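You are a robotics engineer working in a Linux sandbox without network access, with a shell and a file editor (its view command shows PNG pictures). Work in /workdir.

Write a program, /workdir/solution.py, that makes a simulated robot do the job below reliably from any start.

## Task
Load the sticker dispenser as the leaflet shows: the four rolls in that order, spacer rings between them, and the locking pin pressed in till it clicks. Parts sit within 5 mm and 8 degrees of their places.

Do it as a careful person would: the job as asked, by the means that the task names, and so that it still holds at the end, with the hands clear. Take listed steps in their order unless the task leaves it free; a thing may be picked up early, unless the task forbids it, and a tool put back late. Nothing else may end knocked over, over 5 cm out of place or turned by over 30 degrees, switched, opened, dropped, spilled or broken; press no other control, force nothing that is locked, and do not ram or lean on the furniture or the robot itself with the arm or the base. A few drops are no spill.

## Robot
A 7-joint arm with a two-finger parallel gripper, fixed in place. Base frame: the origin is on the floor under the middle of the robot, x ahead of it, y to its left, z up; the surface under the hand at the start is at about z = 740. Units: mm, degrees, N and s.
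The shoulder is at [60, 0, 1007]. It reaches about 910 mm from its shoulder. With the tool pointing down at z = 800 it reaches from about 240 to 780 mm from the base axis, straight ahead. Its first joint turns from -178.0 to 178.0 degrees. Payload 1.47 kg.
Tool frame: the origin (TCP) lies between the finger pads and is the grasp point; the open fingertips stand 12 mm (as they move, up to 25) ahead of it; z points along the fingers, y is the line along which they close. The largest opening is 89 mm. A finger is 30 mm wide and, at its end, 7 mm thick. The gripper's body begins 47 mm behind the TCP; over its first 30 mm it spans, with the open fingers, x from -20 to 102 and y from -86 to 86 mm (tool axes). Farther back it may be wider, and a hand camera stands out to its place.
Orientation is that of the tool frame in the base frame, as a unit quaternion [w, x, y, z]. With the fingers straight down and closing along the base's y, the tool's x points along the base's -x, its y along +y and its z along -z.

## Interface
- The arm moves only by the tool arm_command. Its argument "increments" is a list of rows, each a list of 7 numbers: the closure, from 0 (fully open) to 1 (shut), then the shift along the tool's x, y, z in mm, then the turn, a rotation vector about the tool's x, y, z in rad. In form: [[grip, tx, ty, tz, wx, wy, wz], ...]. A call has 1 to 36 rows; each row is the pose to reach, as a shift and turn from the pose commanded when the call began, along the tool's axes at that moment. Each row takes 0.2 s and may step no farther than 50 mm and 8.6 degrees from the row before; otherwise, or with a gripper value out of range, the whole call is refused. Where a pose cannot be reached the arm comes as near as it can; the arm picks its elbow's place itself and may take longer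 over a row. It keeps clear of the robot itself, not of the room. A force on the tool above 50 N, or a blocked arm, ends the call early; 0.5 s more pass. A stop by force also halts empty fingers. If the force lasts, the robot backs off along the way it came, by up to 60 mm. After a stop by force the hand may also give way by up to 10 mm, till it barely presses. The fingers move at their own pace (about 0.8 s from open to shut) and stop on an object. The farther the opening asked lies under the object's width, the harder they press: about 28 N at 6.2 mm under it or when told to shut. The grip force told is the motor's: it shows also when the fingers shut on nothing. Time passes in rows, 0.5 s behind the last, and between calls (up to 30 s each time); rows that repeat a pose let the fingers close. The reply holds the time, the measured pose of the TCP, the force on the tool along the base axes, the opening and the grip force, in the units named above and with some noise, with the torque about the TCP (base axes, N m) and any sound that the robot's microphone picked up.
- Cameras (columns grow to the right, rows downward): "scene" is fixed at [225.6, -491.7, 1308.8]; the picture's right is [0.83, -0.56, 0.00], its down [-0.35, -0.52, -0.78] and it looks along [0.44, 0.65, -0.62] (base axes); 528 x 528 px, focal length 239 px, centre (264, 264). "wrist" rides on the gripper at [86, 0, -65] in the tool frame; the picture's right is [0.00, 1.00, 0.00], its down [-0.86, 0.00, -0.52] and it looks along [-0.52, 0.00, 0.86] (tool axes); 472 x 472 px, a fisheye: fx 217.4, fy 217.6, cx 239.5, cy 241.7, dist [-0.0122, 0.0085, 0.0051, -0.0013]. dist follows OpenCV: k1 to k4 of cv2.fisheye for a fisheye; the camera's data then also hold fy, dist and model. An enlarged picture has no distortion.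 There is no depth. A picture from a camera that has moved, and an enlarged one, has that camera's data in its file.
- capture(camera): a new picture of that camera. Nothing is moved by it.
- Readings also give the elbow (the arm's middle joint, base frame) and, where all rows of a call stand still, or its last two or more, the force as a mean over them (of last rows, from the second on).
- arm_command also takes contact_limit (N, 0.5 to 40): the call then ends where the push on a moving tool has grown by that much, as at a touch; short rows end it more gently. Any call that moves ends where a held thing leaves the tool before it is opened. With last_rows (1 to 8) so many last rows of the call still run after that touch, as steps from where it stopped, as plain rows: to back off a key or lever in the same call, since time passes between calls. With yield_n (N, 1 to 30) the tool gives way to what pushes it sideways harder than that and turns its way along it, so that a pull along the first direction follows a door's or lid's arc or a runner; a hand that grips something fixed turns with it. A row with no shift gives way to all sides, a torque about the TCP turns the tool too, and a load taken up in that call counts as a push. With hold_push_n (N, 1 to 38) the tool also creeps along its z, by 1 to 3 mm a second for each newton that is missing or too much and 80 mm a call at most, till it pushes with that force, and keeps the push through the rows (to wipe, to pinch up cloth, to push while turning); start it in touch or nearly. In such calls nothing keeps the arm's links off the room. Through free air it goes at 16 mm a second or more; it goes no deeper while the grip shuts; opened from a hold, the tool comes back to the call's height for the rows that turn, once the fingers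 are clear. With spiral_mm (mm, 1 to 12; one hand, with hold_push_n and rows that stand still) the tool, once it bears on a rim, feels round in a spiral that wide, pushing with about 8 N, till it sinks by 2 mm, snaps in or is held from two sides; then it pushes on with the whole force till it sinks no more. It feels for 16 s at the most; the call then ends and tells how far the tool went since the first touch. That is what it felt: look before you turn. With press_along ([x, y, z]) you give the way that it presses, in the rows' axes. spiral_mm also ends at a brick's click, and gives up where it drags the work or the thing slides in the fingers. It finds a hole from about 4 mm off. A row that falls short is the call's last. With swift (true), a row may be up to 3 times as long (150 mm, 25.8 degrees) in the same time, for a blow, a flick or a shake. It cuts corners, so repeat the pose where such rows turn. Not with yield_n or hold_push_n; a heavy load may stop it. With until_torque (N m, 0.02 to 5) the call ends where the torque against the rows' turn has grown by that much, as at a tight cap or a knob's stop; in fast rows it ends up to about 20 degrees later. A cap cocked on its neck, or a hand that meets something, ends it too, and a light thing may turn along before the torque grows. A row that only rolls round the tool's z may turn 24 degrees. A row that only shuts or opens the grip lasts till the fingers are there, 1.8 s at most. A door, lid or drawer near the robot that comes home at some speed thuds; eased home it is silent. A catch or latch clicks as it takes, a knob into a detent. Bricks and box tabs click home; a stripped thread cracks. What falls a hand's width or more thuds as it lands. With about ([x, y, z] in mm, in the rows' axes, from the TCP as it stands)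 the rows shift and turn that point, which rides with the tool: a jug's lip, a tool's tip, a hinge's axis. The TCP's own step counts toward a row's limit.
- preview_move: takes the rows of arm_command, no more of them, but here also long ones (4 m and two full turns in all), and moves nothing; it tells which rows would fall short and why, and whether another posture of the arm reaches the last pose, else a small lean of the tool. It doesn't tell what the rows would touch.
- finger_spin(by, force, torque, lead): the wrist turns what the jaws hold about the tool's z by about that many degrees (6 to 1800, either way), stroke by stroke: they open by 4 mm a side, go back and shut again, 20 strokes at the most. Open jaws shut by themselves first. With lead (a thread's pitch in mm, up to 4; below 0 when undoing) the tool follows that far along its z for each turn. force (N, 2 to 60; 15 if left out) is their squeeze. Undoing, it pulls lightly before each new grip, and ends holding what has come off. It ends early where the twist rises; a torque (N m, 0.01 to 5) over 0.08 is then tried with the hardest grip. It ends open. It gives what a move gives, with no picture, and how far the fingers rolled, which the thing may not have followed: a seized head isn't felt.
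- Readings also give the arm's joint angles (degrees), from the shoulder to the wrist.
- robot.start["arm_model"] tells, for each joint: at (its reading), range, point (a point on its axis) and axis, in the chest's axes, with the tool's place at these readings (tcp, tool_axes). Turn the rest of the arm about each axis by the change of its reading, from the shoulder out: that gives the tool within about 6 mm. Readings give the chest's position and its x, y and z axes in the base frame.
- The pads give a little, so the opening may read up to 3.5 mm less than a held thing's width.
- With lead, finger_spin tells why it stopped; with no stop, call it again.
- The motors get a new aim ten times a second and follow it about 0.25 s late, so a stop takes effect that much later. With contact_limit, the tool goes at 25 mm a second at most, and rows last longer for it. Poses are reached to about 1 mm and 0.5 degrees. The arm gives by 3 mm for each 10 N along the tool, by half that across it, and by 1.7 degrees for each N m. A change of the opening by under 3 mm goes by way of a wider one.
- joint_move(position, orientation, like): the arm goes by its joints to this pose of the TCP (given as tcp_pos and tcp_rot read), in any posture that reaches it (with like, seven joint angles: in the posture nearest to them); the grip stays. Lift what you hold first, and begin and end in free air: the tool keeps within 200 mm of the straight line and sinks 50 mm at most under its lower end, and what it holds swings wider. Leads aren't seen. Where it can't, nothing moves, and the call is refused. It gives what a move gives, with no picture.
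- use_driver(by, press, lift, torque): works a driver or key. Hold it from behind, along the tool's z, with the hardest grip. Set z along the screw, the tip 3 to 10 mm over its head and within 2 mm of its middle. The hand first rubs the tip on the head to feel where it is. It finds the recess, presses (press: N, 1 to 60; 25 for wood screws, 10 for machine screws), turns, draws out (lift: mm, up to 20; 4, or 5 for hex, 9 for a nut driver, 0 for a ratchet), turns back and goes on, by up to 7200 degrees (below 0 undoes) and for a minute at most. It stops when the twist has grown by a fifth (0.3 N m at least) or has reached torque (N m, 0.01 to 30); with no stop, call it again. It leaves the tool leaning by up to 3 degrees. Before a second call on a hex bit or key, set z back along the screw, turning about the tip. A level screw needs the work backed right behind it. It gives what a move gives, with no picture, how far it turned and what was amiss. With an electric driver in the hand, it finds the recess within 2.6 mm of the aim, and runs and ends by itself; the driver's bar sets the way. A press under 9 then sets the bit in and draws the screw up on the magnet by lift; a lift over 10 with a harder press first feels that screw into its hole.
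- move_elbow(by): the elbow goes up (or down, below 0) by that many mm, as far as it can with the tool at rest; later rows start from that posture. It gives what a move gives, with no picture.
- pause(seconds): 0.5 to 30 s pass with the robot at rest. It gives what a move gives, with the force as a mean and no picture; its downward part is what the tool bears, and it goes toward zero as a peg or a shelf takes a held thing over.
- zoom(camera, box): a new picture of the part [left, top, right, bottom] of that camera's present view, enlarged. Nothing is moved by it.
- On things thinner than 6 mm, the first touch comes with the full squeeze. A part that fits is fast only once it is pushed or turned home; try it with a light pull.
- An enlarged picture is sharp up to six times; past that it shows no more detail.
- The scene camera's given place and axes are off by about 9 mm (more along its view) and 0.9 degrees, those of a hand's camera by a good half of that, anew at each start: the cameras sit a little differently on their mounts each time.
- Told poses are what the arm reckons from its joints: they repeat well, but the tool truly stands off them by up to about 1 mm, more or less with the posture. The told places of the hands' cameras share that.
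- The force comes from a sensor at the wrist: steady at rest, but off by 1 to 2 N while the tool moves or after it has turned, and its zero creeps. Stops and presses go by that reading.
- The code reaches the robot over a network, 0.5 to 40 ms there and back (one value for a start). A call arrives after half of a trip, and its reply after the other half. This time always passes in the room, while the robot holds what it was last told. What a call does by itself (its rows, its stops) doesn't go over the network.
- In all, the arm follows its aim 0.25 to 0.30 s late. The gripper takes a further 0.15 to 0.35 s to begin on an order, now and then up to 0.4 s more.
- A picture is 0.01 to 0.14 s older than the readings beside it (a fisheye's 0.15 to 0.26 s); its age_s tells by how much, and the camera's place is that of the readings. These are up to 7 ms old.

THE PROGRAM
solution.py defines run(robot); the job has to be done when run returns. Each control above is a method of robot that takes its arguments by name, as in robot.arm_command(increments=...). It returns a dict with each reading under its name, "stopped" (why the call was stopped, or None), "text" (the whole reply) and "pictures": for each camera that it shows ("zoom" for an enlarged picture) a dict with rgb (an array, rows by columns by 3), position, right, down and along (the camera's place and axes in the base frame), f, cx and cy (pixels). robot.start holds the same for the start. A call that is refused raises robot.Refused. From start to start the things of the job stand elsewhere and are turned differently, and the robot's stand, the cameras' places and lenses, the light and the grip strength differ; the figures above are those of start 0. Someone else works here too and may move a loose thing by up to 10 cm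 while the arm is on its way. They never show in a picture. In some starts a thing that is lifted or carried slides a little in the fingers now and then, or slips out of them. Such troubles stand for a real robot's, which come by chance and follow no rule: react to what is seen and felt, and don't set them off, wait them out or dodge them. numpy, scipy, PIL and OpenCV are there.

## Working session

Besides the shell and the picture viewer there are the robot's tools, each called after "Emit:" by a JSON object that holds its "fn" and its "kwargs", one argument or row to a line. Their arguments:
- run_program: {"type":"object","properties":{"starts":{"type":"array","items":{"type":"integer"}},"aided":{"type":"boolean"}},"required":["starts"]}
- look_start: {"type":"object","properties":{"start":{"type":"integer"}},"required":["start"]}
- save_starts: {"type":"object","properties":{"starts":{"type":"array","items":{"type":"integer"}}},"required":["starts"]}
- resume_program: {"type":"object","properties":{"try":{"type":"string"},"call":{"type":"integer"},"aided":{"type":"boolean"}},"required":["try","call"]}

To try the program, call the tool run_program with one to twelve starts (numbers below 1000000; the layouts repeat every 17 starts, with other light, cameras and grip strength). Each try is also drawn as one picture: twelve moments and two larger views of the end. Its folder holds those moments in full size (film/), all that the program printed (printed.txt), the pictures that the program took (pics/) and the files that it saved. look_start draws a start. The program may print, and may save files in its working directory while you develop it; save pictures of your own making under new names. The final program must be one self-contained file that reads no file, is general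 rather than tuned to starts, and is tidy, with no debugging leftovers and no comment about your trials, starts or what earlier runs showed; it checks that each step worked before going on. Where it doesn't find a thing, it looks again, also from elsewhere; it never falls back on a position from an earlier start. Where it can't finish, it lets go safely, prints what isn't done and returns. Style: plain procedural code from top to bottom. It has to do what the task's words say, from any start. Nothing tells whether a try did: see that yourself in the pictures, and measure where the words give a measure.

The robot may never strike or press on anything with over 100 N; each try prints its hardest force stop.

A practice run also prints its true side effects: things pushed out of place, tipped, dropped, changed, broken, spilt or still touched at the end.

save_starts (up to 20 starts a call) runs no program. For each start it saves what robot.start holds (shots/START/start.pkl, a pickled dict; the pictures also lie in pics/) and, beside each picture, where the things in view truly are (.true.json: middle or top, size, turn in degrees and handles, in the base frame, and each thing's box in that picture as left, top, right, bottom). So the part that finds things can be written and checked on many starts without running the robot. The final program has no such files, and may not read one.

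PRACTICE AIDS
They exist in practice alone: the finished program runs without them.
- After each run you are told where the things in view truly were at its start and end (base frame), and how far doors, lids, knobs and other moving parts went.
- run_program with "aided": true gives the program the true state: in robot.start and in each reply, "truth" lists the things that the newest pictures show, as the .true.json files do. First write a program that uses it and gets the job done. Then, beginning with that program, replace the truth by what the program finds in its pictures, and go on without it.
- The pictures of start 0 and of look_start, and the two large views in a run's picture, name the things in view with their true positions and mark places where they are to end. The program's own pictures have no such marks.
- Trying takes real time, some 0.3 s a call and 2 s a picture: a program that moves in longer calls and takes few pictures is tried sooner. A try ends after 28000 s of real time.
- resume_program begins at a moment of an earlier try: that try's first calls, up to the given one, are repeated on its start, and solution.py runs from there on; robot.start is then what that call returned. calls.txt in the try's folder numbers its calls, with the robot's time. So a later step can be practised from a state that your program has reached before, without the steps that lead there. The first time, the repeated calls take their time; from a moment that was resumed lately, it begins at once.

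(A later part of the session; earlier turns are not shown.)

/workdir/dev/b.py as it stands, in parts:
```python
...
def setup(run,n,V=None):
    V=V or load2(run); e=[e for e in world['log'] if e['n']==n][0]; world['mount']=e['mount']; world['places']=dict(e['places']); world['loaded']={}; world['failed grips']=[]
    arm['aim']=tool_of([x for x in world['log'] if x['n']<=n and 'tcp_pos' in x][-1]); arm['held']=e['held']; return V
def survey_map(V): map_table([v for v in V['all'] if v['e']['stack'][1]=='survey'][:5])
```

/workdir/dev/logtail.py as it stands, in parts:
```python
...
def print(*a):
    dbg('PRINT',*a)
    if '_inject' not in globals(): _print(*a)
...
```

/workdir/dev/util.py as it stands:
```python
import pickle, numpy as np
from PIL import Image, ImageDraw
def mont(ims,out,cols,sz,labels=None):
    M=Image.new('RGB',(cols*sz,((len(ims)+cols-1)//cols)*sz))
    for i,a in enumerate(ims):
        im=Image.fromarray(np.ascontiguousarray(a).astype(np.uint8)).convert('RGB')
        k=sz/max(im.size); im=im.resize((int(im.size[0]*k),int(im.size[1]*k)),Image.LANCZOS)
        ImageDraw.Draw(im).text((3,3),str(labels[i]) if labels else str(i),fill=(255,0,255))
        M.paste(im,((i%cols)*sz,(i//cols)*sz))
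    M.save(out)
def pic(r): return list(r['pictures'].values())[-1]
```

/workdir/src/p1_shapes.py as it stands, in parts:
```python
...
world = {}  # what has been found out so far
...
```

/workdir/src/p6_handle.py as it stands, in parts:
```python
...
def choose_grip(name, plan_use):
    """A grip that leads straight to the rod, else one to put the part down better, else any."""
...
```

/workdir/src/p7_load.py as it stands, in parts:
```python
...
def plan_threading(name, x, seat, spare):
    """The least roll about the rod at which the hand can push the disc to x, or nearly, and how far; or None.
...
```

```bash
cd /workdir; cat src/p7_load.py; cat dev/build.sh dev/ed.py dev/inject.py dev/droptest.py dev/b.py dev/logtail.py
```

```text
# ---------------------------------------------------------------- rolls and rings onto the rod

def entry_of(name):
    return ROD_TIP + shape_of(name)["half"] + 12


def rod_pose(seat, x, roll):
    """The tool's pose with a disc at x on the rod."""
    return on_rod(x) @ frame(turn(X * roll)) @ inverse(seat)


def safely_on(name):
    """The farthest place out on the rod at which a disc hangs safely."""
    return ROD_TIP - shape_of(name)["half"] - 7


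def plan_threading(name, x, seat, spare):
    """The least roll about the rod at which the hand can push the disc to x, or nearly, and how far; or None.

    With nothing to spare, any safe place on the rod will do.
    """
    opening = 2 * shape_of(name)["radius"] + 17
    leaflet = {"leaflet": world["places"]["leaflet"]}
    work = {key: world["places"][key] for key in ("dispenser", *world["loaded"])}
    for roll in 0, 8, -8, 16, -16, 24, -24, 32, -32:
        start, stop = rod_pose(seat, entry_of(name), roll), None
        if start[2, 2] > -0.7 or not reachable(lifted(start, CARRY_HEIGHT + 20), spare):
            continue
        for at in [*np.arange(entry_of(name), x + 12, -10), *np.arange(x + 12, x - 1, -1.5)]:
            way = way_out(rod_pose(seat, at, roll))
            if (clearance(way[0], opening, work) < 1.5 or not all(
                    reachable(pose, spare) and clearance(pose, opening, leaflet) > 8 + spare / 2 for pose in way[::2])):
                break
            stop = at
        if stop is not None and stop <= (x + 12 if spare else safely_on(name) - 5):
            return roll, stop
    return None


def thread_disc(name, x):
    """Carry the held disc to the rod's tip, line it up by sight and push it on; tell whether its seat allowed that."""
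    entry = entry_of(name)
    for _ in range(3):
        threading = plan_threading(name, x, arm["held"][1], 0)
        if threading is None:
            return False
        travel(lifted(rod_pose(arm["held"][1], entry, threading[0]), CARRY_HEIGHT + 20))
        above = close_up(apply(on_rod(25), -40 * Z), 125)
        if check_dispenser([above]):
            break
        find_dispenser()
    threading = check_held() and plan_threading(name, x, arm["held"][1], 0)
    if not threading:
        return False
    roll, stop = threading
    world["at the rod"] = name
    move(shifted(rod_pose(arm["held"][1], entry, roll), 50 * Z))
    if not feel(rod_pose(arm["held"][1], entry, roll), 8):
        raise Trouble("the way to the rod's tip is blocked")
    if not (check_held(solids_of("dispenser")) and check_dispenser([above, close_up(on_rod(30)[:3, 3], 90)])):
        raise Trouble(f"the part '{name}' is not lined up with the rod")
    start, end = (rod_pose(arm["held"][1], at, roll) for at in (entry, stop - 1))
    move(start)
    if stop - 1 + ease_in(end, -on_rod(0)[:3, 0], 8) > safely_on(name):
        feel(start, 8, tries=3)
        raise Trouble(f"the part '{name}' does not go on the rod")
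    let_go()
    return True


def place_on_rod(name, x, view):
    """Where on the rod, from x out, the picture shows the disc; None if it does not."""
    shape, others = shape_of(name), solids_of(*others_than(name))
    pose = shifted(on_rod((x + ROD_TIP) / 2), -1.3 * Z)
    guesses = [shifted(on_rod(x), -1.3 * Z), sweep(shape, [pose], [((ROD_TIP - x) / 2 + 4) * pose[:3, 0]], 2, [view], others)[0][1]]
    share, fit = best_fit(shape, guesses, [view], (3, 2, 1.5, 1), (3, 1, 0.3, 0, 1.5, 1.5), others, pose[:3, :3], 0.4)
    score = rate(shape, fit, np.zeros((1, 3)), [view], 2, others)[0]
    place = (inverse(on_rod(0)) @ fit)[:3, 3]
    #D dbg('on rod', name, share, score, place, x)
    return place[0] if share > 0.55 and score > 0.38 and place[0] > x - 5 and np.linalg.norm(place[1:]) < 5 else None


def view_rod(x, turned):
    """A picture of the rod round x, from its tip's side or turned from there, that shows the dispenser in its place."""
    for _ in range(3):
        middle, side = on_rod(x)[:3, 3], bearing(on_rod(0)[:, 0]) + turned
        look_from(middle + 170 * Z + 110 * heading(side), np.clip(wrap(side - bearing(middle - SHOULDER)), -120, 120))
        view = close_up(middle, 125)
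        if check_dispenser([view]):
            return view
        find_dispenser()
    raise Trouble("the rod cannot be seen")


def look_at_rod(name, x):
    """The disc's place on the rod, or None if it is not seen there from any side."""
    places = (place_on_rod(name, x, view_rod((x + ROD_TIP) / 2, turned)) for turned in (0, 50, -50))
    return next((place for place in places if place is not None), None)


def push_home(name, at, x):
    """Grip a disc that hangs short of its place on the rod, and slide it there."""
    world["places"][name] = shifted(on_rod(at), -1.3 * Z)
    grip = plan_grip(name, working_seats(name), lambda seat: plan_threading(name, x, seat, 0), others_than(name), 0)
    if grip is None:
        raise Trouble(f"the part '{name}' cannot be gripped on the rod")
    close_on(name, grip)
    ease_in(shifted(arm["aim"], (x - 1 - at) * on_rod(0)[:3, 0]), -on_rod(0)[:3, 0], 4)
    let_go()


def load_disc(name, x, order):
    """A disc may stay a little short of its place where the next one will push it on."""
    slack = 2.5 if name == order[-1] else 14
    for mishaps in range(14):
        try:
            regroup(name, mishaps)
            for _ in range(4):
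                if not arm["held"] and world.get("at the rod") == name:
                    at = look_at_rod(name, x)
                    if at is not None and at < x + slack:
                        world["loaded"][name] = x
                        return set_dispenser(world["places"]["dispenser"])
                    if at is not None:
                        push_home(name, at, x)
                        continue
                    world["at the rod"] = None
                if not arm["held"]:
                    find_disc(name, order)
                    pick_up(name, lambda seat, spare: plan_threading(name, x, seat, spare))
                if not thread_disc(name, x):
                    lay_down()
        except Trouble as trouble:
            print("Trying again:", trouble)
    raise Lost(f"the part '{name}' is not on the rod")


def places_on_rod(order):
    widths = np.array([12.0 if kind_of(name) == "ring" else 25.0 for name in order])
    return dict(zip(order, ROD_ROOT + np.cumsum(widths) - widths / 2))


# ---------------------------------------------------------------- the pin

def pin_in_hole(depth, spin=0):
    """The pin's pose with its tip that deep in the rod's hole."""
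    return on_rod(ROD_HOLE) @ frame(turn(Z * spin) @ turn(Y * 90), Z * (ROD_RADIUS + PIN_TIP - depth))


def plan_pinning(seat, spare):
    """The turn about the hole at which the hand can start the pin in it, the camera best toward the rod's tip; or None."""
    def camera_side(spin):
        return abs(bearing((inverse(on_rod(ROD_HOLE)) @ pin_in_hole(0, spin) @ inverse(seat) @ world["mount"])[:3, 3]))

    if not is_square(seat) or apply(inverse(seat), hand_corners(18)[0])[:, 0].min() > HEAD_HALF - 6:
        return None
    for spin in sorted(range(0, 360, 12), key=camera_side):
        way = way_out(pin_in_hole(PIN_START, spin) @ inverse(seat))
        way.append(shifted(way[0], (PIN_START + 45) * Z))
        if all(reachable(pose, spare) and clearance(pose, 36, others_than("pin")) > 3 + spare / 4 for pose in way):
            return spin
    return None


def start_pin():
    """Carry the held pin over the hole, line it up by sight and ease it in; tell whether its seat allowed that."""
    for _ in range(3):
        spin = plan_pinning(arm["held"][1], 0)
        if spin is None:
            return False
        travel(pin_in_hole(-45, spin) @ inverse(arm["held"][1]))
        above = close_up(apply(on_rod(40), -30 * Z), 110)
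        if check_dispenser([above]):
            break
        find_dispenser()
    spin = plan_pinning(arm["held"][1], 0) if check_held() else None
    if spin is None:
        return False
    world["at the rod"] = "pin"
    move(pin_in_hole(-22, spin) @ inverse(arm["held"][1]))
    if not feel(pin_in_hole(-8, spin) @ inverse(arm["held"][1]), 5, 2.5):
        raise Trouble("the way to the hole is blocked")
    if not (check_held() and check_dispenser([above, close_up(pin_in_hole(PIN_TIP)[:3, 3], 45)])):
        raise Trouble("the pin is not lined up with the hole")
    sight = unit((camera_of(arm) - pin_in_hole(0))[:3, 3] * [1, 1, 0])
    for toward, beside in (0, 0), (1.6, 0), (-1.6, 0), (3.2, 0), (-3.2, 0), (0, 1.6), (0, -1.6):
        hand = inverse(arm["held"][1])
        start, end = (shifted(pin_in_hole(depth, spin) @ hand, toward * sight + beside * np.cross(Z, sight))
                      for depth in (-4, PIN_START))
        move(start, 5)
        left = ease_in(end, -Z, 4)
        if left < 5:
            let_go()
            return True
        move(shifted(arm["aim"], (PIN_START + 4 - left) * Z), 5)
    raise Trouble("the pin does not go into its hole")


def pressing_pose(depth):
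    """The tool's pose with the shut fingertips on the head of the pin at that depth."""
    top = apply(pin_in_hole(depth), -HEAD_HALF * X)
    azimuth, toward_tip = bearing(top - SHOULDER), bearing(on_rod(0)[:, 0])
    for lean, turned in product((0, 8, 16, 24), (60, -60, 90, -90, 30, -30, 0, 120, -120)):
        rotation = from_polar(azimuth, 0, 0, wrap(toward_tip + turned - azimuth), 0, -lean, 0)[:3, :3]
        tips = box((-12, 12), (-7, 7), (tip_reach(0),)) @ rotation.T
        pose = frame(rotation, top - tips[tips[:, 2] < tips[:, 2].min() + 1].mean(0))
        if all(reachable(at, 8) and clearance(at, 0, others_than("pin")) > 6 for at in (shifted(pose, h * Z) for h in (-8, 50))):
            return pose
    raise Trouble("the pin's head is out of reach")


def press_pin():
    """Press on the pin's head with the shut fingertips till it clicks; tell whether it was there to be pressed home."""
    view_rod(ROD_HOLE, 0)
    home, arm["clicked"] = pressing_pose(PIN_HOME), False
    travel(shifted(home, 55 * Z))
    set_opening(0)
    for force in 14, 22, 32:
        move(shifted(home, 28 * Z))
        feel(shifted(home, -min(0.7 * force, 16) * Z), force, 1.5, 1)
        short = (arm["tool"] - home)[2, 3]
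        #D dbg('press', float(short), arm["force"], arm["clicked"])
        if arm["clicked"] or short < -3 or short < 1.5 and force > 20:
            move(shifted(home, 55 * Z))
            return arm["clicked"] or short >= -3
    raise Trouble("the pin did not click home")


def load_pin():
    for mishaps in range(14):
        try:
            regroup("pin", mishaps)
            for _ in range(4):
                if not arm["held"] and world.get("at the rod") == "pin":
                    if press_pin():
                        return
                    world["at the rod"] = None
                    raise Trouble("the pin is not in its hole")
                if not arm["held"]:
                    find_pin()
                    pick_up("pin", plan_pinning)
                if not start_pin():
                    lay_down()
        except Trouble as trouble:
            print("Trying again:", trouble)
    raise Lost("the pin is not home")


# ---------------------------------------------------------------- the job

def stand_down():
    """Put down what is still held, and leave the hand well clear."""
    for _ in range(3):
        try:
            recover()
            if arm["held"]:
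                lay_down()
            return move(lifted(arm["aim"], CARRY_HEIGHT + 70))
        except (Trouble, arm["robot"].Refused) as trouble:
            print("While clearing the hand:", trouble)


def run(robot):
    begin(robot)
    missing = ["the rolls", "the spacer rings", "pin"]
    try:
        unfold(survey_pose(-80 if polar(arm["aim"])[0] < -20 else 40))
        order = get_bearings()
        missing = order + ["pin"]
        for name, x in places_on_rod(order).items():
            load_disc(name, x, order)
            missing.remove(name)
        load_pin()
        print("Done:", ", ".join(order), "and the pin are in place.")
    except (Lost, Trouble, robot.Refused) as trouble:
        print(f"Not done: {trouble}. Still to be put on: {', '.join(missing)}.")
    stand_down()
#!/bin/bash
# build.sh [log [extra.py]] : log keeps the '#D ' lines and appends the logger
cd /workdir
if [ "$1" = log ]; then (cat src/p*.py | sed -E 's/^(\s*)#D /\1/'; [ -n "$2" ] && cat $2; cat dev/logtail.py) > solution.py
else cat src/p*.py | grep -v '^\s*#D ' > solution.py; fi
python3 -c "import ast;ast.parse(open('solution.py').read())" && wc -l solution.py
def sub(f,a,b):
    f='/workdir/src/'+f; s=open(f).read(); assert s.count(a)==1,(f,a,s.count(a)); open(f,'w').write(s.replace(a,b))
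def fn(f,name,new):
    """replace a top-level function"""
    import re
    f='/workdir/src/'+f; s=open(f).read(); a=s.index('def %s('%name); m=re.search(r'\n\n\n(?=\S)',s[a:])
    b=a+m.start() if m else len(s.rstrip('\n'))
    open(f,'w').write(s[:a]+new.strip('\n')+s[b:] if new else s[:a]+s[b+3:])


# ---- practice only: let go of each part once, at a random moment
_I={'rows':0,'at':None,'done':set(),'rng':None}
def _inject(kw):
    name=_TAG[0]
    if not arm.get('held') or name in _I['done'] or arm['grip']!=1: return kw
    if _I['at'] is None: _I.update(at=int(_I['rng'].integers(9,44)),rows=0)
    rows=[list(r) for r in kw['increments']]; k=_I['at']-_I['rows']; _I['rows']+=len(rows)
    if k>=len(rows): return kw
    k=min(k,26); rows=(rows[:k+3]+[list(rows[:k+3][-1]) for _ in range(10)])[:k+10]
    for r in rows[k:k+4]: r[0]=float(np.clip(1-(arm['opening']+7)/FULL_OPENING,0,1))
    _I['done'].add(name); dbg('DROP',name,_I['at']); _I['at']=None
    start=arm['aim']; last=rows[-1]; _I['aim']=start@frame(Rotation.from_rotvec(last[4:]).as_matrix(),last[1:4])
    return {'increments':rows}
def run(robot):
    begin(robot); _I['rng']=np.random.default_rng(int(robot.start['pictures']['wrist']['rgb'].sum())); res=[]
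    unfold(survey_pose(-80 if polar(arm["aim"])[0] < -20 else 40))
    order=get_bearings(); x=ROD_ROOT
    for name in order+['pin']:
        _TAG[0]=name; n=_N[0]; w=12. if 'ring' in name else 25.; world['failed grips'].clear()
        try:
            load_pin() if name=='pin' else load_disc(name,x+w/2,order)
            x+=w; res.append('%s %d'%(name,_N[0]-n))
        except Lost as e:
            dbg('LOST',e); res.append('%s LOST'%name); world['at the rod']=None; stand_down()
        dbg('END',name)
    _print(', '.join(res)); stand_down()


# ---- practice only: let go of each disc during the swing, see where it ends
_I={'on':False,'rng':None}
def _inject(kw):
    fr=_sys._getframe(2); names=[]
    while fr: names.append(fr.f_code.co_name); fr=fr.f_back
    if not _I['on'] or 'travel' not in names or not arm['held']: return kw
    rows=[list(r) for r in kw['increments']]; k=int(_I['rng'].integers(0,max(1,min(len(rows)-4,24))))
    n=len(rows); rows=(rows[:k+3]+[list(rows[:k+3][-1]) for _ in range(10)])[:k+10]
    for r in rows[k:k+4]: r[0]=float(np.clip(1-(arm['opening']+7)/FULL_OPENING,0,1))
    _I.update(on=False,k='%d/%d'%(k,n))
    return {'increments':rows}
def run(robot):
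    begin(robot); _I['rng']=rng=np.random.default_rng(int(robot.start['pictures']['wrist']['rgb'].sum()))
    unfold(survey_pose(-80 if polar(arm["aim"])[0] < -20 else 40))
    order=get_bearings()
    for name in order:
        _TAG[0]=name; key=name.split()[0]
        tilt=CARRY_TILTS[kind_of(name)]=35 if key=='ring' else int(rng.choice([0,45]))
        def where(): return [(*[int(c) for c in t['centre']],t.get('tilt')) for t in _TRUTH[0] if key in t['name'] and 'cradle' not in t['name']]
        try:
            recover(); pose=look_at_disc(name)
            if pose is None: continue
            world['places'][name]=pose
            pick_up(name,lambda seat,spare: plan_threading(name,-50,seat,spare)); before=where(); _I['on']=True
            thread_disc(name,-50)
        except (Trouble,KeyError) as e:
            at=arm['tool'][:3,3]; robot.pause(seconds=6); recover(); send([arm['aim']])
            new=[w for w in where() if all(np.linalg.norm(np.subtract(w[:3],b[:3]))>8 for b in before)] if not _I['on'] and 'k' in _I else str(e)
            dbg('RESULT',name,tilt,_I.pop('k',''),at.round(),new,[int(np.hypot(w[0]-at[0],w[1]-at[1])) for w in new] if isinstance(new,list) else '')
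        _I['on']=False
import re,time
exec(open('/workdir/dev/off.py').read())
for f in sorted(glob.glob('/workdir/src/p*.py')): exec(compile(re.sub(r'(?m)^(\s*)#D ',r'\1',open(f).read()),f,'exec'))
def setup(run,n,V=None):
    V=V or load2(run); e=[e for e in world['log'] if e['n']==n][0]; world['mount']=e['mount']; world['places']=dict(e['places']); world['loaded']={}; world['failed grips']=[]
    arm['aim']=tool_of([x for x in world['log'] if x['n']<=n and 'tcp_pos' in x][-1]); arm['held']=e['held']; return V
def survey_map(V): map_table([v for v in V['all'] if v['e']['stack'][1]=='survey'][:5])


# ---- dev logging
import pickle as _pk, sys as _sys, time as _time, traceback as _tb
_LOG=[]; _TXT=[]; _N=[0]; _TAG=['']; _TRUTH=[None]
def dbg(*a):
    _TXT.append('[%d] '%_N[0]+' '.join(np.array2string(x,precision=2,suppress_small=True) if isinstance(x,np.ndarray) else ('%.2f'%x if isinstance(x,float) else str(x)) for x in a))
_print=print
def print(*a):
    dbg('PRINT',*a)
    if '_inject' not in globals(): _print(*a)
class _Proxy:
    def __init__(s,r): s.r=r; s.start=r.start; s.Refused=r.Refused; _TRUTH[0]=r.start.get('truth')
    def __getattr__(s,n):
        def f(**kw):
            fr=_sys._getframe(1); names=[]
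            while fr and len(names)<7 and fr.f_code.co_name!='run': names.append(fr.f_code.co_name); fr=fr.f_back
            if n=='arm_command' and '_inject' in globals(): kw=_inject(kw)
            rep=getattr(s.r,n)(**kw); _N[0]+=1
            if rep.get('truth'): _TRUTH[0]=rep['truth']
            e={k:v for k,v in rep.items() if k not in('pictures','text')}
            e.update(n=_N[0],call=n,stack=names,tag=_TAG[0],pics={k:{a:b for a,b in p.items() if a!='rgb'} for k,p in rep.get('pictures',{}).items()},opening=arm.get('opening'),mount=world.get('mount'),places=dict(world.get('places',{})),table=world.get('table'),held=arm.get('held'),kw=kw)
            _LOG.append(e)
            if 'tcp_pos' in rep: dbg(n,'<'.join(names[1:5]),len(kw.get('increments',[])),rep['tcp_pos'],'F',rep['wrist_force'],'w',rep['grip_width'],'J',[round(j) for j in rep['joint angles']],rep.get('heard') or '',(rep['stopped'] or '')[:90])
            else: dbg(n,'<'.join(names[1:5]))
            return rep
        return f
_run=run
def run(robot):
    t0=_time.process_time()
    try: _run(_Proxy(robot))
    except Exception: _TXT.append(_tb.format_exc()); _print(_tb.format_exc()[-600:])
    finally:
        _TXT.append('cpu %.1f'%(_time.process_time()-t0))
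        _pk.dump({'log':_LOG,'told':world.get('told mount'),'table colour':world.get('table colour'),'start':{k:v for k,v in robot.start.items() if k!='pictures'}},open('log2.pkl','wb')); open('mylog.txt','w').write('\n'.join(_TXT)+'\n')
```

```bash
cd /workdir; cat src/p2_vision.py src/p3_search.py
```

```text
# ---------------------------------------------------------------- pictures

def camera_pose(picture):
    axes = np.column_stack([picture["right"], picture["down"], picture["along"]])
    return frame(Rotation.from_matrix(axes).as_matrix(), picture["position"])


def make_view(picture, opening):
    """A wrist picture with its lens, the tool's pose, and the hand as something that hides things."""
    tool = camera_pose(picture) @ inverse(world["told mount"])
    hand = [ConvexHull(corners).equations for corners in hand_corners(opening)[:-2]]
    lens = {key: picture[key] for key in ("f", "fy", "cx", "cy", "dist") if key in picture}
    image = cv2.GaussianBlur(picture["rgb"].astype(np.float32), (0, 0), 0.9)
    return lens | {"tool": tool, "hand": placed(hand, tool), "image": image, "layers": {}}


def camera_of(view):
    return view["tool"] @ world["mount"]


def project(view, points, camera=None):
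    local = apply(inverse(camera_of(view) if camera is None else camera), points)
    if view.get("dist") is None:
        flat = local[..., :2] / np.maximum(local[..., 2:], 1e-3)
    else:
        off_axis = np.linalg.norm(local[..., :2], axis=-1, keepdims=True) + 1e-9
        angle = np.arctan2(off_axis, local[..., 2:])
        bent = angle * (1 + sum(k * angle ** (2 * i + 2) for i, k in enumerate(view["dist"])))
        flat = local[..., :2] / off_axis * np.where(angle < 1.5, bent, 9)
    return flat * [view["f"], view.get("fy", view["f"])] + [view["cx"] - 0.5, view["cy"] - 0.5]


def in_picture(view, pixels):
    inside = ((pixels > 2) & (pixels < np.array(view["image"].shape[1::-1]) - 3)).all(-1)
    if view.get("dist") is not None:
        inside &= np.linalg.norm(pixels - [view["cx"], view["cy"]], axis=-1) < 1.06 * view["f"]
    return inside


def pixels_per_mm(view, point):
    return view["f"] / np.linalg.norm(point - camera_of(view)[:3, 3])


def sample(image, pixels):
    grid = np.clip(pixels, -5, 5000).astype(np.float32).reshape(-1, pixels.shape[-2], 2)
    values = cv2.remap(image, grid, None, cv2.INTER_LINEAR, borderMode=cv2.BORDER_REPLICATE)
    return values.reshape(pixels.shape[:-1] + image.shape[2:])


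def tints(colours):
    """Redness, blueness and brightness as logarithms, measured from the table's colour."""
    red, green, blue = np.moveaxis(np.log((colours + 8) / (world["table colour"] + 8)), -1, 0)
    return red - green, blue - green, (red + green + blue) / 3


def learn_table_colour(image):
    """The table's colour stands for the light and the camera's colour cast."""
    colours = image.reshape(-1, 3) + 1
    redness, yellowness = np.log(colours[:, 0] / colours[:, 1]), np.log(colours[:, 1] / colours[:, 2])
    tan = (yellowness > 0.2) & (yellowness < 0.85) & (redness > -0.12) & (redness < 0.3) & (colours[:, 1] > 60)
    world["table colour"] = np.median(colours[tan], 0)


def colour_mask(image, colour):
    """How surely each pixel has the colour, from 0 to 1."""
    red, blue, light = tints(image)
    margins = {
        "red": [red - 0.26],
        "green": [-0.27 - red, 0.25 - blue],
        "blue": [blue - 0.45, -0.15 - red],
        "yellow": [-0.16 - blue, 0.2 - red],
        "wood": [red - 0.06, 0.24 - red, blue + 0.12, 0.2 - blue],
        "table": [0.06 - abs(red), 0.1 - abs(blue), light + 0.7],
        "white": [blue - 0.12, 0.35 - blue, red + 0.17, 0.04 - red, (light + 0.3) / 3],
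        "grey": [blue - 0.2, 0.52 - blue, red + 0.27, -0.02 - red],
        "dark": [blue - 0.1, red + 0.3, 0.05 - red, (-0.35 - light) / 3],
        "steel": [blue - 0.1, 0.5 - blue, red + 0.25, 0.04 - red],
        "black": [blue - 0.08, 0.48 - blue, red + 0.25, 0.04 - red, (-0.3 - light) / 3],
    }[colour]
    return np.clip(np.minimum.reduce(margins) / 0.06 + 0.5, 0, 1).astype(np.float32)


def layer(view, colour, blur=0.0):
    """A colour's mask, or without a colour the picture itself, blurred by about that many pixels."""
    key = colour, round(2 * np.log2(blur + 0.5))
    if key not in view["layers"]:
        plain = colour_mask(view["image"], colour) if colour else view["image"]
        view["layers"][key] = cv2.GaussianBlur(plain, (0, 0), 2 ** (key[1] / 2))
    return view["layers"][key]


def hidden(points, eye, solids, skin=0.4):
    """Which points lie behind one of the solids, seen from the eye."""
    behind = np.zeros(len(points), bool)
    for planes in solids:
        height = points @ planes[:, :3].T + planes[:, 3] + skin
        rise = (eye - points) @ planes[:, :3].T + 1e-9
        crossing = -height / rise
        behind |= np.where(rise < 0, crossing, 0).max(1, initial=0) < np.where(rise > 0, crossing, 1).min(1, initial=1)
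    return behind


def outline(shape, pose, view, others, most=500):
    """The shape's edges that the view should show.

    Gives their points, the directions across them (outward at a silhouette), the colours inside the
    silhouettes, and the share of the edges that is in plain view.
    """
    eye = camera_of(view)[:3, 3]
    own_eye = apply(inverse(pose), eye)
    points, directions, first, second = np.moveaxis(shape["edges"], 1, 0)
    sight = unit(own_eye - points)
    a, b, bend = (first * sight).sum(1), (second * sight).sum(1), (first * second).sum(1)
    silhouette = a * b < 0
    chosen = np.flatnonzero(silhouette | ((np.minimum(a, b) > 0.25) & ((bend < 0.85) | (bend > 0.99999))))
    chosen = chosen[np.unique(np.linspace(0, len(chosen) - 1, most).astype(int))]
    chosen = chosen[~hidden(points[chosen], own_eye, shape["faces"])]
    across = unit(np.cross(directions[chosen], sight[chosen]) + 1e-9)
    across *= np.where((across * (first + second)[chosen]).sum(1) < 0, -1, 1)[:, None]
    points = apply(pose, points[chosen])
    seen = in_picture(view, project(view, points)) & ~hidden(points, eye, view["hand"] + list(others), -0.7)
    colours = np.where(silhouette[chosen], shape["colours"][chosen], "")
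    return points[seen], across[seen] @ pose[:3, :3].T, colours[seen], seen.sum() / max(len(seen), 1)


def rate(shape, pose, shifts, views, blur, others):
    """For each shift of the pose: how well do colour borders and edges follow the shape's outline?"""
    scores = np.zeros(len(shifts))
    for view in views:
        points, across, colours, share = outline(shape, pose, view, others, 120)
        if len(points) < 8:
            continue
        pixels = 0.6 * blur * pixels_per_mm(view, pose[:3, 3])
        inner, outer = (project(view, points + side * blur * across + shifts[:, None]) for side in (-1, 1))
        image = layer(view, "", pixels)
        fits = 0.4 * np.minimum(np.linalg.norm(sample(image, inner) - sample(image, outer), axis=-1) / 40, 1)
        for colour in set(colours) - {""}:
            mask, these = layer(view, colour, pixels), colours == colour
            fits[:, these] += sample(mask, inner[:, these]) - sample(mask, outer[:, these])
        scores += (fits * in_picture(view, outer)).mean(1) * min(1, share / 0.6)
    return scores / len(views)


def sweep(shape, poses, spans, step, views, others=(), keep=3):
    """Try each pose on a grid of shifts along the span vectors; give the best few."""
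    ticks = [np.linspace(-1, 1, 2 * int(np.ceil(np.linalg.norm(span) / step)) + 1) for span in spans]
    shifts = np.array(list(product(*ticks))) @ np.array(spans, float)
    rated = []
    for pose in poses:
        scores = rate(shape, pose, shifts, views, step, others)
        rated.append((scores.max(), shifted(pose, shifts[scores.argmax()])))
    return sorted(rated, key=lambda entry: -entry[0])[:keep]


def find_edges(view, points, across, colours, reach):
    """The picture's edge next to each point, within a reach in mm: pixel, normal, strength, offset."""
    pixels = project(view, points)
    normals = unit(project(view, points + 0.1 * across) - pixels)
    width = max(2.0, reach * pixels_per_mm(view, points.mean(0)))
    steps = np.arange(-np.ceil(width) - 1.5, np.ceil(width) + 2, 0.5)
    lines = pixels[:, None] + steps[:, None] * normals[:, None]
    profile = sum(sample(view["image"], lines + k * normals[:, None, ::-1] * [1, -1]) for k in (-2, 0, 2)) / 3
    slope = np.linalg.norm(profile[:, 4:] - profile[:, :-4], axis=2) / 2
    before, middle, after, steps = slope[:, :-2], slope[:, 1:-1], slope[:, 2:], steps[3:-3]
    merit = np.where((middle >= before) & (middle > after), middle ** 0.7 * np.exp(-(steps / width) ** 2), 0)
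    for colour in set(colours) - {""}:
        these = colours == colour
        inner, outer = (sample(layer(view, colour), lines[these, 3:-3] + k * normals[these, None]) for k in (-3, 3))
        merit[these] *= 0.25 + np.clip(inner - outer, -0.2, 1)
    best = np.arange(len(points)), merit.argmax(1)
    vertex = (before[best] - after[best]) / (2 * (before[best] - 2 * middle[best] + after[best]) - 1e-6)
    offsets = steps[best[1]] + 0.5 * np.clip(vertex, -0.5, 0.5)
    strength = np.clip((middle[best] - 1) / 4, 0, 1) * (merit[best] > 0)
    return pixels + offsets[:, None] * normals, normals, strength, offsets


def support(shape, pose, views, others=(), enough=0.6):
    """The share of the shape's expected edges that the pictures do show, from 0 to 1.

    A view counts for less where not enough of the shape is in plain view.
    """
    shares = []
    for view in views:
        points, across, colours, share = outline(shape, pose, view, others)
        if len(points) >= 8:
            _, _, strength, offsets = find_edges(view, points, across, colours, 1.0)
            tolerance = max(1.0, 0.6 * pixels_per_mm(view, points.mean(0)))
            shares.append(np.mean(strength * (abs(offsets) < tolerance)) * min(1, share / enough))
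    return sum(shares) / len(views)


def refine(shape, pose, views, reaches, leeway, others=(), axes=np.eye(3), calibrate=False):
    """Pull the shape onto the pictures' edges, looking for them ever nearer.

    leeway is how unsure the pose is: shifts along the axes and turns about them.
    With calibrate, the camera's place on the hand is fitted along with it.
    """
    leeway = np.array(list(leeway) + ([6, 6, 6, 0.8, 0.8, 0.8] if calibrate else [0] * 6), float)
    free, change, mount = np.flatnonzero(leeway), np.zeros(12), world["mount"]

    def poses(values):
        return (frame(turn(axes @ values[3:6]) @ pose[:3, :3], pose[:3, 3] + axes @ values[:3]),
                mount @ frame(turn(values[9:]), values[6:9]))

    def errors(values, matches):
        thing, camera = poses(values)
        return np.concatenate([((project(view, apply(thing, own), view["tool"] @ camera) - goal) * normals).sum(1)
                               for view, own, goal, normals in matches])

    for reach in reaches:
        thing, matches, weights, widths = poses(change)[0], [], [], []
        for view in views:
            points, across, colours, _ = outline(shape, thing, view, others)
            if len(points) >= 8:
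                goal, normals, strength, _ = find_edges(view, points, across, colours, reach)
                scale = pixels_per_mm(view, points.mean(0))
                matches.append((view, apply(inverse(thing), points), goal, normals))
                weights += list(strength / max(1.5, 0.5 * scale) ** 2)
                widths += [0.4 * max(2.0, reach * scale)] * len(points)
        if not matches:
            break
        now = errors(change, matches)
        slopes = np.column_stack([(errors(change + 0.01 * np.eye(12)[k], matches) - now) / 0.01 for k in free])
        step = np.zeros(len(free))
        for _ in range(5):
            trust = np.array(weights) / (1 + ((now + slopes @ step) / widths) ** 2) ** 2
            step = -np.linalg.solve(slopes.T @ (slopes * trust[:, None]) + np.diag(leeway[free] ** -2),
                                    slopes.T @ (trust * now) + change[free] / leeway[free] ** 2)
        change[free] += step
        world["mount"] = poses(change)[1]
    return poses(change)[0]


def best_fit(shape, guesses, views, reaches, leeway, others=(), axes=np.eye(3), enough=0.6):
    """Refine each guess; give the best support and its pose."""
    fits = [refine(shape, guess, views, reaches, leeway, others, axes) for guess in guesses]
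    return max(((support(shape, fit, views, others, enough), fit) for fit in fits), key=lambda entry: entry[0])


# ---------------------------------------------------------------- searching the table

def solids_of(*names):
    """The solids of those things whose places are known, as they stand in the room."""
    return [solid for name in names if name in world["places"]
            for solid in placed(shape_of(name)["faces"], world["places"][name])]


def others_than(*names):
    return {name: pose for name, pose in world["places"].items() if name not in names}


def plan(views, colour, height, others=()):
    """A colour's mask as a map of the places at a height over the table, each from its nearest views.

    What is seen against one of the other things, or is hidden by it, is left out.
    """
    points = GRID + Z * (world["table"] + height)
    total, weights = 0, 1e-6
    for view in views:
        pixels, eye = project(view, points), camera_of(view)[:3, 3]
        seen = in_picture(view, pixels) & (np.linalg.norm(points - eye, axis=-1) < 900)
        feet = eye + (points[seen] - eye) * (eye[2] - world["table"]) / (eye[2] - points[0, 0, 2])
        seen[seen] = ~hidden(feet, eye, view["hand"] + list(others), -4)
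        weight = seen * (400 / np.linalg.norm(points - eye, axis=-1)) ** 8
        total, weights = total + weight * sample(layer(view, colour), pixels), weights + weight
    return (total / weights).astype(np.float32)


def map_table(views):
    """Mark on the map the table top, fading toward its rim, and how much bare table lies round each place."""
    patch = cv2.morphologyEx((plan(views, "table", 0) > 0.5).astype(np.uint8), cv2.MORPH_OPEN, np.ones((5, 5)))
    border = max(cv2.findContours(patch, cv2.RETR_EXTERNAL, cv2.CHAIN_APPROX_SIMPLE)[0], key=cv2.contourArea)
    top = cv2.fillConvexPoly(np.zeros_like(patch), cv2.convexHull(border), 1)
    world["table top"] = (cv2.distanceTransform(top, cv2.DIST_L2, 3) * GRID_STEP / 40 - 0.75).clip(0, 1)
    world["room"] = cv2.distanceTransform(patch & top, cv2.DIST_L2, 3) * GRID_STEP


def peaks(chart, size, count):
    """The places of the map's highest bumps of about that size."""
    chart, places = cv2.GaussianBlur(chart, (0, 0), size / 2 / GRID_STEP), []
    while len(places) < count and chart.max() > 0.08:
        places.append(GRID[np.unravel_index(chart.argmax(), chart.shape)] + Z * world["table"])
        chart[np.linalg.norm(GRID[..., :2] - places[-1][:2], axis=-1) < 1.5 * size] = 0
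    return places


def nearest_views(views, place, count):
    showing = [view for view in views if in_picture(view, project(view, place))]
    return sorted(showing or views, key=lambda view: -pixels_per_mm(view, place))[:count]


def settle_upright(shape, guesses, views, span, others=()):
    """Close in on a thing that stands on the table, from rough guesses; give its support and pose."""
    rough = sweep(shape, guesses, [span * X, span * Y], span / 5, views, others)
    turned = [pose @ frame(turn(Z * angle)) for _, pose in rough for angle in (-6, -3, 0, 3, 6)]
    fine = sweep(shape, turned, [span / 4 * X, span / 4 * Y], 3, views, others)
    return best_fit(shape, [pose for _, pose in fine], views, (8, 5, 3, 2), (10, 10, 3, 0, 0, 5), others)


def search_leaflet(views):
    """The leaflet is the large white thing that stands on the table and faces the robot."""
    fits = []
    for seed in peaks(plan(views, "white", 20) * world["table top"], 100, 2):
        guesses = [frame(turn(Z * (bearing(seed) - 90 + angle)), seed) for angle in range(-50, 51, 10)]
        near = nearest_views(views, seed, 2)
        rough = sweep(SHAPES["leaflet"], guesses, [210 * X, 210 * Y], 18, near)
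        pose = settle_upright(SHAPES["leaflet"], [pose for _, pose in rough], near, 40)[1]
        slid = sweep(SHAPES["leaflet"], [pose], [300 * pose[:3, 0]], 4, near)[0][1]
        fits.append(settle_upright(SHAPES["leaflet"], [slid], near, 20))
    return max(fits, key=lambda fit: fit[0], default=(0, None))


def search_dispenser(views):
    """The dispenser is the large grey thing; what is already on its rod counts as part of it."""
    load = [(shape_of(name)["points"] + [x, 0, ROD_HEIGHT], shape_of(name)["colours"][0])
            for name, x in world["loaded"].items()]
    shape, others, fits = dispenser_shape(*load), solids_of("leaflet"), []
    for seed in peaks(plan(views, "grey", 25, others) * world["table top"], 80, 2):
        guesses = [frame(turn(Z * angle), seed) for angle in range(0, 360, 15)]
        fits.append(settle_upright(shape, guesses, nearest_views(views, seed, 2), 45, others))
    return max(fits, key=lambda fit: fit[0], default=(0, None))


def fit_disc(kind, place, span, views, others, tilts=(0, 90)):
    """Find a disc within a span round a place, on the table, a cradle or the plate; give its support and pose.

    tilts are the slopes of its axis to be tried: 0 on its rim, 90 on a face.
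    """
    beside_plate = (abs(apply(inverse(world["places"]["dispenser"]), place)) - PLATE)[:2].max()
    grounds = [5] * int(beside_plate > -span) + [PLATE[2]] * int(beside_plate < span)
    shape, rough = SHAPES[kind], []
    for ground, tilt in product(grounds, tilts):
        height = ground + shape["radius"] * np.cos(np.radians(tilt)) + shape["half"] * np.sin(np.radians(tilt))
        angles = {0: range(0, 180, 12), 90: (0,)}.get(tilt, range(0, 360, 20))
        middle = [place[0], place[1], world["table"] + height]
        guesses = [frame(turn(Z * angle) @ turn(-Y * tilt), middle) for angle in angles]
        rough += sweep(shape, guesses, [span * X, span * Y], 3.5, views, others, 2 if tilt else 3)
    guesses = [pose for _, pose in sorted(rough, key=lambda entry: -entry[0])[:7]]
    return best_fit(shape, guesses, views, (5, 4, 3, 2, 1.5, 1), (5, 5, 5, 6, 6, 6), others)


def search_discs(kind, views):
    """The likely poses of discs of a kind that are not yet on the rod, the likeliest first."""
    shape, others = SHAPES[kind], solids_of("leaflet", "dispenser", *world["loaded"])
    tall = solids_of("leaflet", *world["loaded"]) + solids_of("dispenser")[1:]
    chart = np.maximum(*(plan(views, shape["colours"][0], height, tall) for height in (15, 40)))
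    found = []
    for seed in peaks(chart * np.sqrt(world["table top"]), 24, 9 if kind == "ring" else 3):
        near = nearest_views(views, seed, 2)
        pose = fit_disc(kind, seed, 24, near, others)[1]
        score = rate(shape, pose, np.zeros((1, 3)), near, 3, others)[0]
        if all(distance(pose, other) > 15 for _, other in found):
            found.append((score, pose))
    return sorted(found, key=lambda entry: -entry[0])


def turn_core_forward(pose, views, others):
    """Point a roll's x out of the face that shows its cardboard core; the other face is plain."""
    circle = lathe([(0, 1)], sides=24)
    evidence = 0.0
    for view, side in product(views, (-1, 1)):
        eye = camera_of(view)[:3, 3]
        facing = side * pose[:3, 0] @ unit(eye - apply(pose, side * 12 * X))
        core, rest = (apply(pose, side * 12 * X + radius * circle) for radius in (14.7, 20))
        seen = in_picture(view, project(view, core)) & ~hidden(core, eye, view["hand"] + others)
        if facing > 0.15 and seen.sum() > 5:
            inner, outer = (np.array(tints(sample(view["image"], project(view, ring[seen])))) for ring in (core, rest))
            evidence += side * facing * (np.median(np.linalg.norm((inner - outer)[:2], axis=0)) - 0.1)
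            #D dbg('core', side, facing, np.median(np.linalg.norm((inner - outer)[:2], axis=0)))
    return pose if evidence >= 0 else pose @ frame(turn(Z * 180))


def slide_cradle(name, pose, span, views, others):
    """Settle where a cradle ends and which way round it stands; give its support and pose."""
    both = [pose, pose @ frame(turn(Z * 180))]
    guesses = [guess for _, guess in sweep(SHAPES[name], both, [span * pose[:3, 0], 4 * pose[:3, 1]], 3, views, others)]
    return best_fit(SHAPES[name], guesses, views, (5, 4, 3, 2, 1.5), (6, 6, 0.5, 0, 0, 2), others)


def place_cradles(views):
    """Note where the wooden things stand: the rolls' long cradle and the rings' short tray."""
    world["places"] = others_than("cradle", "tray")
    others = solids_of(*world["places"])
    wood = plan(views, "wood", 8, others) * world["table top"]
    patches = cv2.morphologyEx((wood > 0.4).astype(np.uint8), cv2.MORPH_CLOSE, np.ones((7, 7)))
    borders = sorted(cv2.findContours(patches, cv2.RETR_EXTERNAL, cv2.CHAIN_APPROX_NONE)[0], key=cv2.contourArea)
    boxes = sorted(map(cv2.minAreaRect, borders[-2:]), key=lambda entry: -max(entry[1]))
    for name, (middle, (length, width), angle) in zip(("cradle", "tray"), boxes):
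        seed = GRID[0, 0] + [middle[0] * GRID_STEP, middle[1] * GRID_STEP, world["table"]]
        guesses = [frame(turn(Z * (angle + 90 * (length < width) + more)), seed) for more in range(-12, 13, 6)]
        near = nearest_views(views, seed, 2)
        share, pose = slide_cradle(name, settle_upright(SHAPES[name], guesses, near, 30, others)[1], 60, near, others)
        #D dbg(name, share, pose[:3, 3], bearing(pose[:, 0]))
        if share > 0.25:
            world["places"][name] = pose


def search_pin(views):
    """The places of small black spots with table or wood all round them, the clearest first."""
    others, charts = solids_of("leaflet", "dispenser", *world["loaded"]), []
    for height in 12, 35, 58:
        around = cv2.GaussianBlur(plan(views, "table", height) + plan(views, "wood", height), (0, 0), 25 / GRID_STEP)
        charts.append(3 * plan(views, "black", height, others) * around.clip(0, 1) ** 3)
    return peaks(np.maximum.reduce(charts) * np.sqrt(world["table top"]), 20, 4)


def locate_head(place, span, heights, views):
    """The point within a span round a place at which the pictures agree on a dark, colourless spot."""
    ticks, votes = np.arange(-span, span + 1, span / 20), []
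    points = box(place[0] + ticks, place[1] + ticks, [0]) + np.outer(world["table"] + heights, Z)[:, None]
    for view in views:
        scale, pixels = pixels_per_mm(view, place), project(view, points)
        dark = -tints(view["image"])[2].astype(np.float32)
        spot = cv2.GaussianBlur(dark, (0, 0), 6 * scale) - cv2.GaussianBlur(dark, (0, 0), 16 * scale)
        votes.append(sample(spot * layer(view, "steel", 6 * scale), pixels) * in_picture(view, pixels))
    agreed = np.sqrt(np.clip(votes, 0, None)).sum(0)
    return points[np.unravel_index(agreed.argmax(), agreed.shape)]


def fit_pin(place, span, views, others):
    """Find the pin within a span round a place, standing on its tip or lying; give its support and pose."""
    high, low = (locate_head(place, span, heights, views) for heights in (np.arange(46, 70, 2), np.arange(8, 34, 2)))
    lying = [along(heading(angle) + rise * Z, low) for angle in range(0, 360, 6) for rise in (-0.3, -0.1, 0.1, 0.3)
             if low[2] + PIN_TIP * rise > world["table"] - 6]
    fits = []
    for guesses, leeway in ([along(-Z, high)], (3, 3, 3, 1, 1, 0)), (lying, (3, 3, 3, 5, 5, 5)):
        rough = sweep(SHAPES["pin"], guesses, [2 * X, 2 * Y, 4 * Z], 2, views, others, 4)
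        fits.append(best_fit(SHAPES["pin"], [pose for _, pose in rough], views, (4, 3, 2, 1.5, 1, 1), leeway, others))
    return max(fits, key=lambda fit: fit[0])


def read_order(leaflet, view):
    """The rolls' colours in the leaflet's view from above, from the upright on, and how clear they are."""
    shares = {}
    for slot, colour in product(range(4), ROLLS):
        patch = [(74.5 + 21.7 * slot + x) * X + v * SHEET_UP for x, v in product((-3, 0, 3), range(38, 59, 4))]
        shares[slot, colour] = sample(layer(view, colour), project(view, apply(leaflet, patch))).mean()
    order = max(permutations(ROLLS), key=lambda order: sum(shares[entry] for entry in enumerate(order)))
    return order, min(shares[entry] for entry in enumerate(order))
```

```bash
cd /workdir; cp -r src dev/src_ctx5; cp dev/b.py /tmp/b.py; cat dev/off.py; cat > /tmp/prof.py <<'E'
exec(open('/tmp/b.py').read())
import cProfile,pstats
def dbg(*a): pass
V=setup('021_start43',123); survey_map(V)
e=[e for e in world['log'] if e['n']==123][0]
print(e['tag'],e['stack'],{k:(v[:3,3].round(),v[:3,0].round(2)) for k,v in world['places'].items()})
E
python3 /tmp/prof.py; grep -n "PRINT" runs/021_start43/mylog.txt | head -8; grep -n "PRINT" runs/021_start67/mylog.txt | head -8; tail -1 runs/021_start*/mylog.txt runs/019_start*/mylog.txt
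```

```text
# offline helpers: load the sources and logs
import sys,pickle,time,numpy as np
sys.path.insert(0,'/workdir/dev')
from util import mont,pic
import os
for f in sorted(os.listdir('/workdir/src')):
    if f.startswith('p') and f.endswith('.py'): exec(compile(open('/workdir/src/'+f).read(),f,'exec'))
np.set_printoptions(precision=2,suppress=True,linewidth=170)
def tool_of(r):
    q=r['tcp_rot']; return frame(Rotation.from_quat([*q[1:],q[0]]).as_matrix(),r['tcp_pos'])
def load(run):
    L=pickle.load(open(f'/workdir/runs/{run}/log.pkl','rb')); s=L[0][1]; world.clear()
    world['told mount']=world['mount']=inverse(tool_of(s))@camera_pose(s['pictures']['wrist']); world['table']=740.; world['places']={}
    V={}
    for t,r in L[1:]:
        if t=='scene' or 'last' not in r: continue
        v=make_view(pic(r),r['last']['grip_width']); v['truth']=r.get('truth'); v['rgb']=pic(r)['rgb']; V.setdefault(t,[]).append(v)
    learn_table_colour((V.get('survey') or list(V.values())[0])[0]['image'])
    return V
def true_pose(t):
    c=np.array(t['centre']); n=t['name']; R=turn(Z*t['yaw'])
    if 'dispenser' in n or 'cradle' in n: return frame(R,[c[0],c[1],740])
    if 'leaflet' in n: return frame(R,[c[0],c[1],740]-R[:,1]*92)
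    if 'pin' in n:
        ax=-(R@turn(X*t['tilt']))[:,2]; return along(ax,c-21.5*ax)
    return frame(turn(Z*(t['yaw']+90)),c)
def kind(t):
    n=t['name']; return {'sticker dispenser':'dispenser','spacer ring':'ring','locking pin':'pin','roll cradle':'cradle','spacer cradle':None}.get(n,n.split()[0])
def things(v,k): return [true_pose(t) for t in v['truth'] if kind(t)==k]
def draw(v,*items,k=2):
    im=cv2.resize(v['rgb'],None,fx=k,fy=k,interpolation=cv2.INTER_CUBIC)
    for it in items:
        P=outline(SHAPES[it[0]],it[1],v,it[2] if len(it)>2 else ())[0]
        for q in project(v,P): cv2.circle(im,tuple(int(round(x)) for x in ((q+.5)*k-.5)*4),7,(255,0,255),-1,cv2.LINE_AA,2)
    return im
RUNS=['009_start%d'%s for s in (1,2,3,7,9,10,11,15)]
import json,glob
def start_truth(run):
    n=int(run.split('start')[1])%17
    T=json.load(open(glob.glob(f'/workdir/shots/{n}/pics/*scene.true.json')[0]))
    T=T if isinstance(T,list) else T['things']
    return T
def err(p,t): 
    if p is None: return None
    d=inverse(t)@p; return np.r_[d[:3,3],turn_of(d[:3,:3])].round(1)
def tr(run,k): return [true_pose(t) for t in start_truth(run) if kind(t)==k]
from PIL import Image
def load2(run,mount=None):
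    """views by tag (and by caller) of a run made with dev/build.sh log"""
    D=pickle.load(open(f'/workdir/runs/{run}/log2.pkl','rb')); world.clear()
    world.update({'told mount':D['told'],'mount':D['told'] if mount is None else mount,'table':740.,'places':{}})
    files=sorted((f for f in glob.glob(f'/workdir/runs/{run}/pics/*.png') if '/000_' not in f),key=lambda f:int(os.path.basename(f).split('_')[0]))
    V={}; world['log']=D['log']; [e['stack'].extend(['']*3) for e in D['log']]; T=list(D['start'].get('truth') or [])
    for e in D['log']:
        for k,p in e['pics'].items():
            if e['call'] not in('capture','zoom'): continue
            p=dict(p); p['rgb']=np.array(Image.open(files.pop(0)).convert('RGB'))
            v=make_view(p,e['opening']); v.update(rgb=p['rgb'],truth=e.get('truth'),e=e,n=e['n']); V.setdefault(e['tag'] or e['stack'][1],[]).append(v); V.setdefault('all',[]).append(v)
    learn_table_colour(V['all'][0]['image'])
    return V
def tr2(V,k):
    out=[]
    for v in V['all']:
        for p in things(v,k):
            if all(distance(p,q)>5 for q in out): out.append(p)
    return out
RUNS2=['011_start1','011_start9']+['012_start%d'%s for s in (20,24,27,28,29,31,32,22,33,25)]
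def dbg(*a): print(*[round(float(x),2) if isinstance(x,float) else x for x in a])
def derr(p,t):
    d=inverse(t)@p; a=d[:3,0]*np.sign(d[0,0]); return np.r_[d[:3,3],np.degrees(a[1:])].round(1)
ring 1 ['close_up', 'look_at_disc', 'find_disc', 'load_disc', '', '', ''] {'leaflet': (array([ 570., -604.,  741.]), array([-0.53, -0.85,  0.  ])), 'dispenser': (array([ 464., -414.,  740.]), array([ 0.94, -0.35,  0.  ])), 'blue': (array([ 380., -383.,  815.]), array([ 0.94, -0.35,  0.  ])), 'yellow': (array([ 128., -718.,  773.]), array([0.79, 0.61, 0.01])), 'green': (array([ 221., -646.,  771.]), array([ 0.78,  0.63, -0.01])), 'ring 1': (array([ 414., -387.,  757.]), array([-0.02, -0.01,  1.  ])), 'ring 2': (array([ 640., -304.,  775.]), array([ 0.73,  0.68, -0.03])), 'ring 3': (array([ 681., -265.,  774.]), array([0.72, 0.69, 0.02])), 'red': (array([ 270., -607.,  774.]), array([ 0.79,  0.61, -0.01])), 'cradle': (array([ 182., -672.,  741.]), array([-0.78, -0.62,  0.  ])), 'tray': (array([ 640., -304.,  739.]), array([0.72, 0.69, 0.  ]))}
61:[41] PRINT Trying again: the part 'blue' has slipped out of the fingers
148:[96] PRINT Trying again: the part 'ring 1' has slipped out of the fingers
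187:[123] PRINT Trying again: there is no way to grip the part 'ring 1'
213:[139] PRINT Trying again: there is no way to grip the part 'ring 1'
231:[153] PRINT Trying again: there is no way to grip the part 'ring 1'
257:[169] PRINT Trying again: there is no way to grip the part 'ring 1'
363:[240] PRINT Trying again: the part 'red' has slipped out of the fingers
445:[294] PRINT Trying again: the part 'red' is not lined up with the rod
61:[41] PRINT Trying again: the part 'blue' has slipped out of the fingers
157:[103] PRINT Trying again: there is no way to grip the part 'blue'
270:[178] PRINT Trying again: there is no way to grip the part 'blue'
368:[245] PRINT Trying again: there is no way to grip the part 'blue'
498:[325] PRINT Trying again: there is no way to grip the part 'blue'
599:[396] PRINT Trying again: there is no way to grip the part 'blue'
693:[456] PRINT Trying again: there is no way to grip the part 'blue'
713:[469] PRINT Trying again: there is no way to grip the part 'blue'tail: option used in invalid context -- 1
```

View /workdir/start0/pics/000_scene.png

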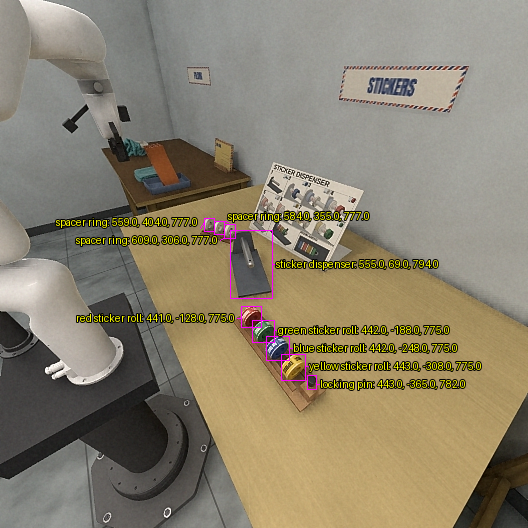

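```bash
cd /workdir; for r in runs/021_start* runs/019_start*; do echo -n "$r $(tail -n1 $r/mylog.txt); "; done; cat > /tmp/prof.py <<'E'
exec(open('/tmp/b.py').read())
import cProfile,pstats
def dbg(*a): pass
V=setup('021_start43',123); survey_map(V)
world['loaded']={'blue':-89.5}
def go():
    try: g=choose_grip('ring 1',lambda seat,spare: plan_threading('ring 1',-71,seat,spare)); print('ok')
    except Trouble as e: print(e)
t=time.time()
import signal
def h(*a): raise KeyboardInterrupt
signal.signal(signal.SIGALRM,h); signal.alarm(100)
p=cProfile.Profile(); p.enable()
try: go()
except KeyboardInterrupt: print('timeout')
p.disable(); print(time.time()-t); pstats.Stats(p).sort_stats('cumtime').print_stats(18)
E
python3 /tmp/prof.py | cut -c1-150
```

```text
runs/021_start43 cpu 2515.1; runs/021_start59 cpu 818.4; runs/021_start61 cpu 9316.9; runs/021_start65 cpu 416.6; runs/021_start66 cpu 358.8; runs/021_start67 cpu 12217.5; runs/019_start42 cpu 71.9; runs/019_start43 cpu 218.0; runs/019_start46 cpu 128.4; runs/019_start48 cpu 66.2; runs/019_start56 cpu 61.0; runs/019_start61 cpu 81.9; runs/019_start62 cpu 70.5; runs/019_start63 cpu 66.2; timeout
100.0011396408081
         27514548 function calls (27365973 primitive calls) in 100.000 seconds

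   Ordered by: cumulative time
   List reduced from 113 to 18 due to restriction <18>

   ncalls  tottime  percall  cumtime  percall filename:lineno(function)
        4    0.264    0.066  152.068   38.017 /workdir/src/p6_handle.py:66(plan_grip)
        1    0.000    0.000  100.000  100.000 /workdir/src/p6_handle.py:98(choose_grip)
222345/73771    0.319    0.000   92.246    0.001 {built-in method builtins.min}
    37143    0.028    0.000   92.216    0.002 /workdir/src/p6_handle.py:84(<genexpr>)
    24762    0.865    0.000   92.188    0.004 /workdir/src/p4_motion.py:97(clearance)
   123810    0.325    0.000   88.871    0.001 /workdir/src/p1_shapes.py:220(gap)
  1560006   21.530    0.000   84.338    0.000 /workdir/src/p1_shapes.py:224(<genexpr>)
  3330411   61.919    0.000   61.919    0.000 {method 'reduce' of 'numpy.ufunc' objects}
  1684350    0.553    0.000   60.974    0.000 {method 'max' of 'numpy.ndarray' objects}
    15348    0.202    0.000   54.218    0.004 /workdir/src/p4_motion.py:91(reachable)
    15348    0.934    0.000    6.264    0.000 /workdir/src/p4_motion.py:77(posture)
   301374    3.132    0.000    3.183    0.000 /workdir/src/p1_shapes.py:99(apply)
  1489416    0.449    0.000    2.404    0.000 {method 'min' of 'numpy.ndarray' objects}
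```

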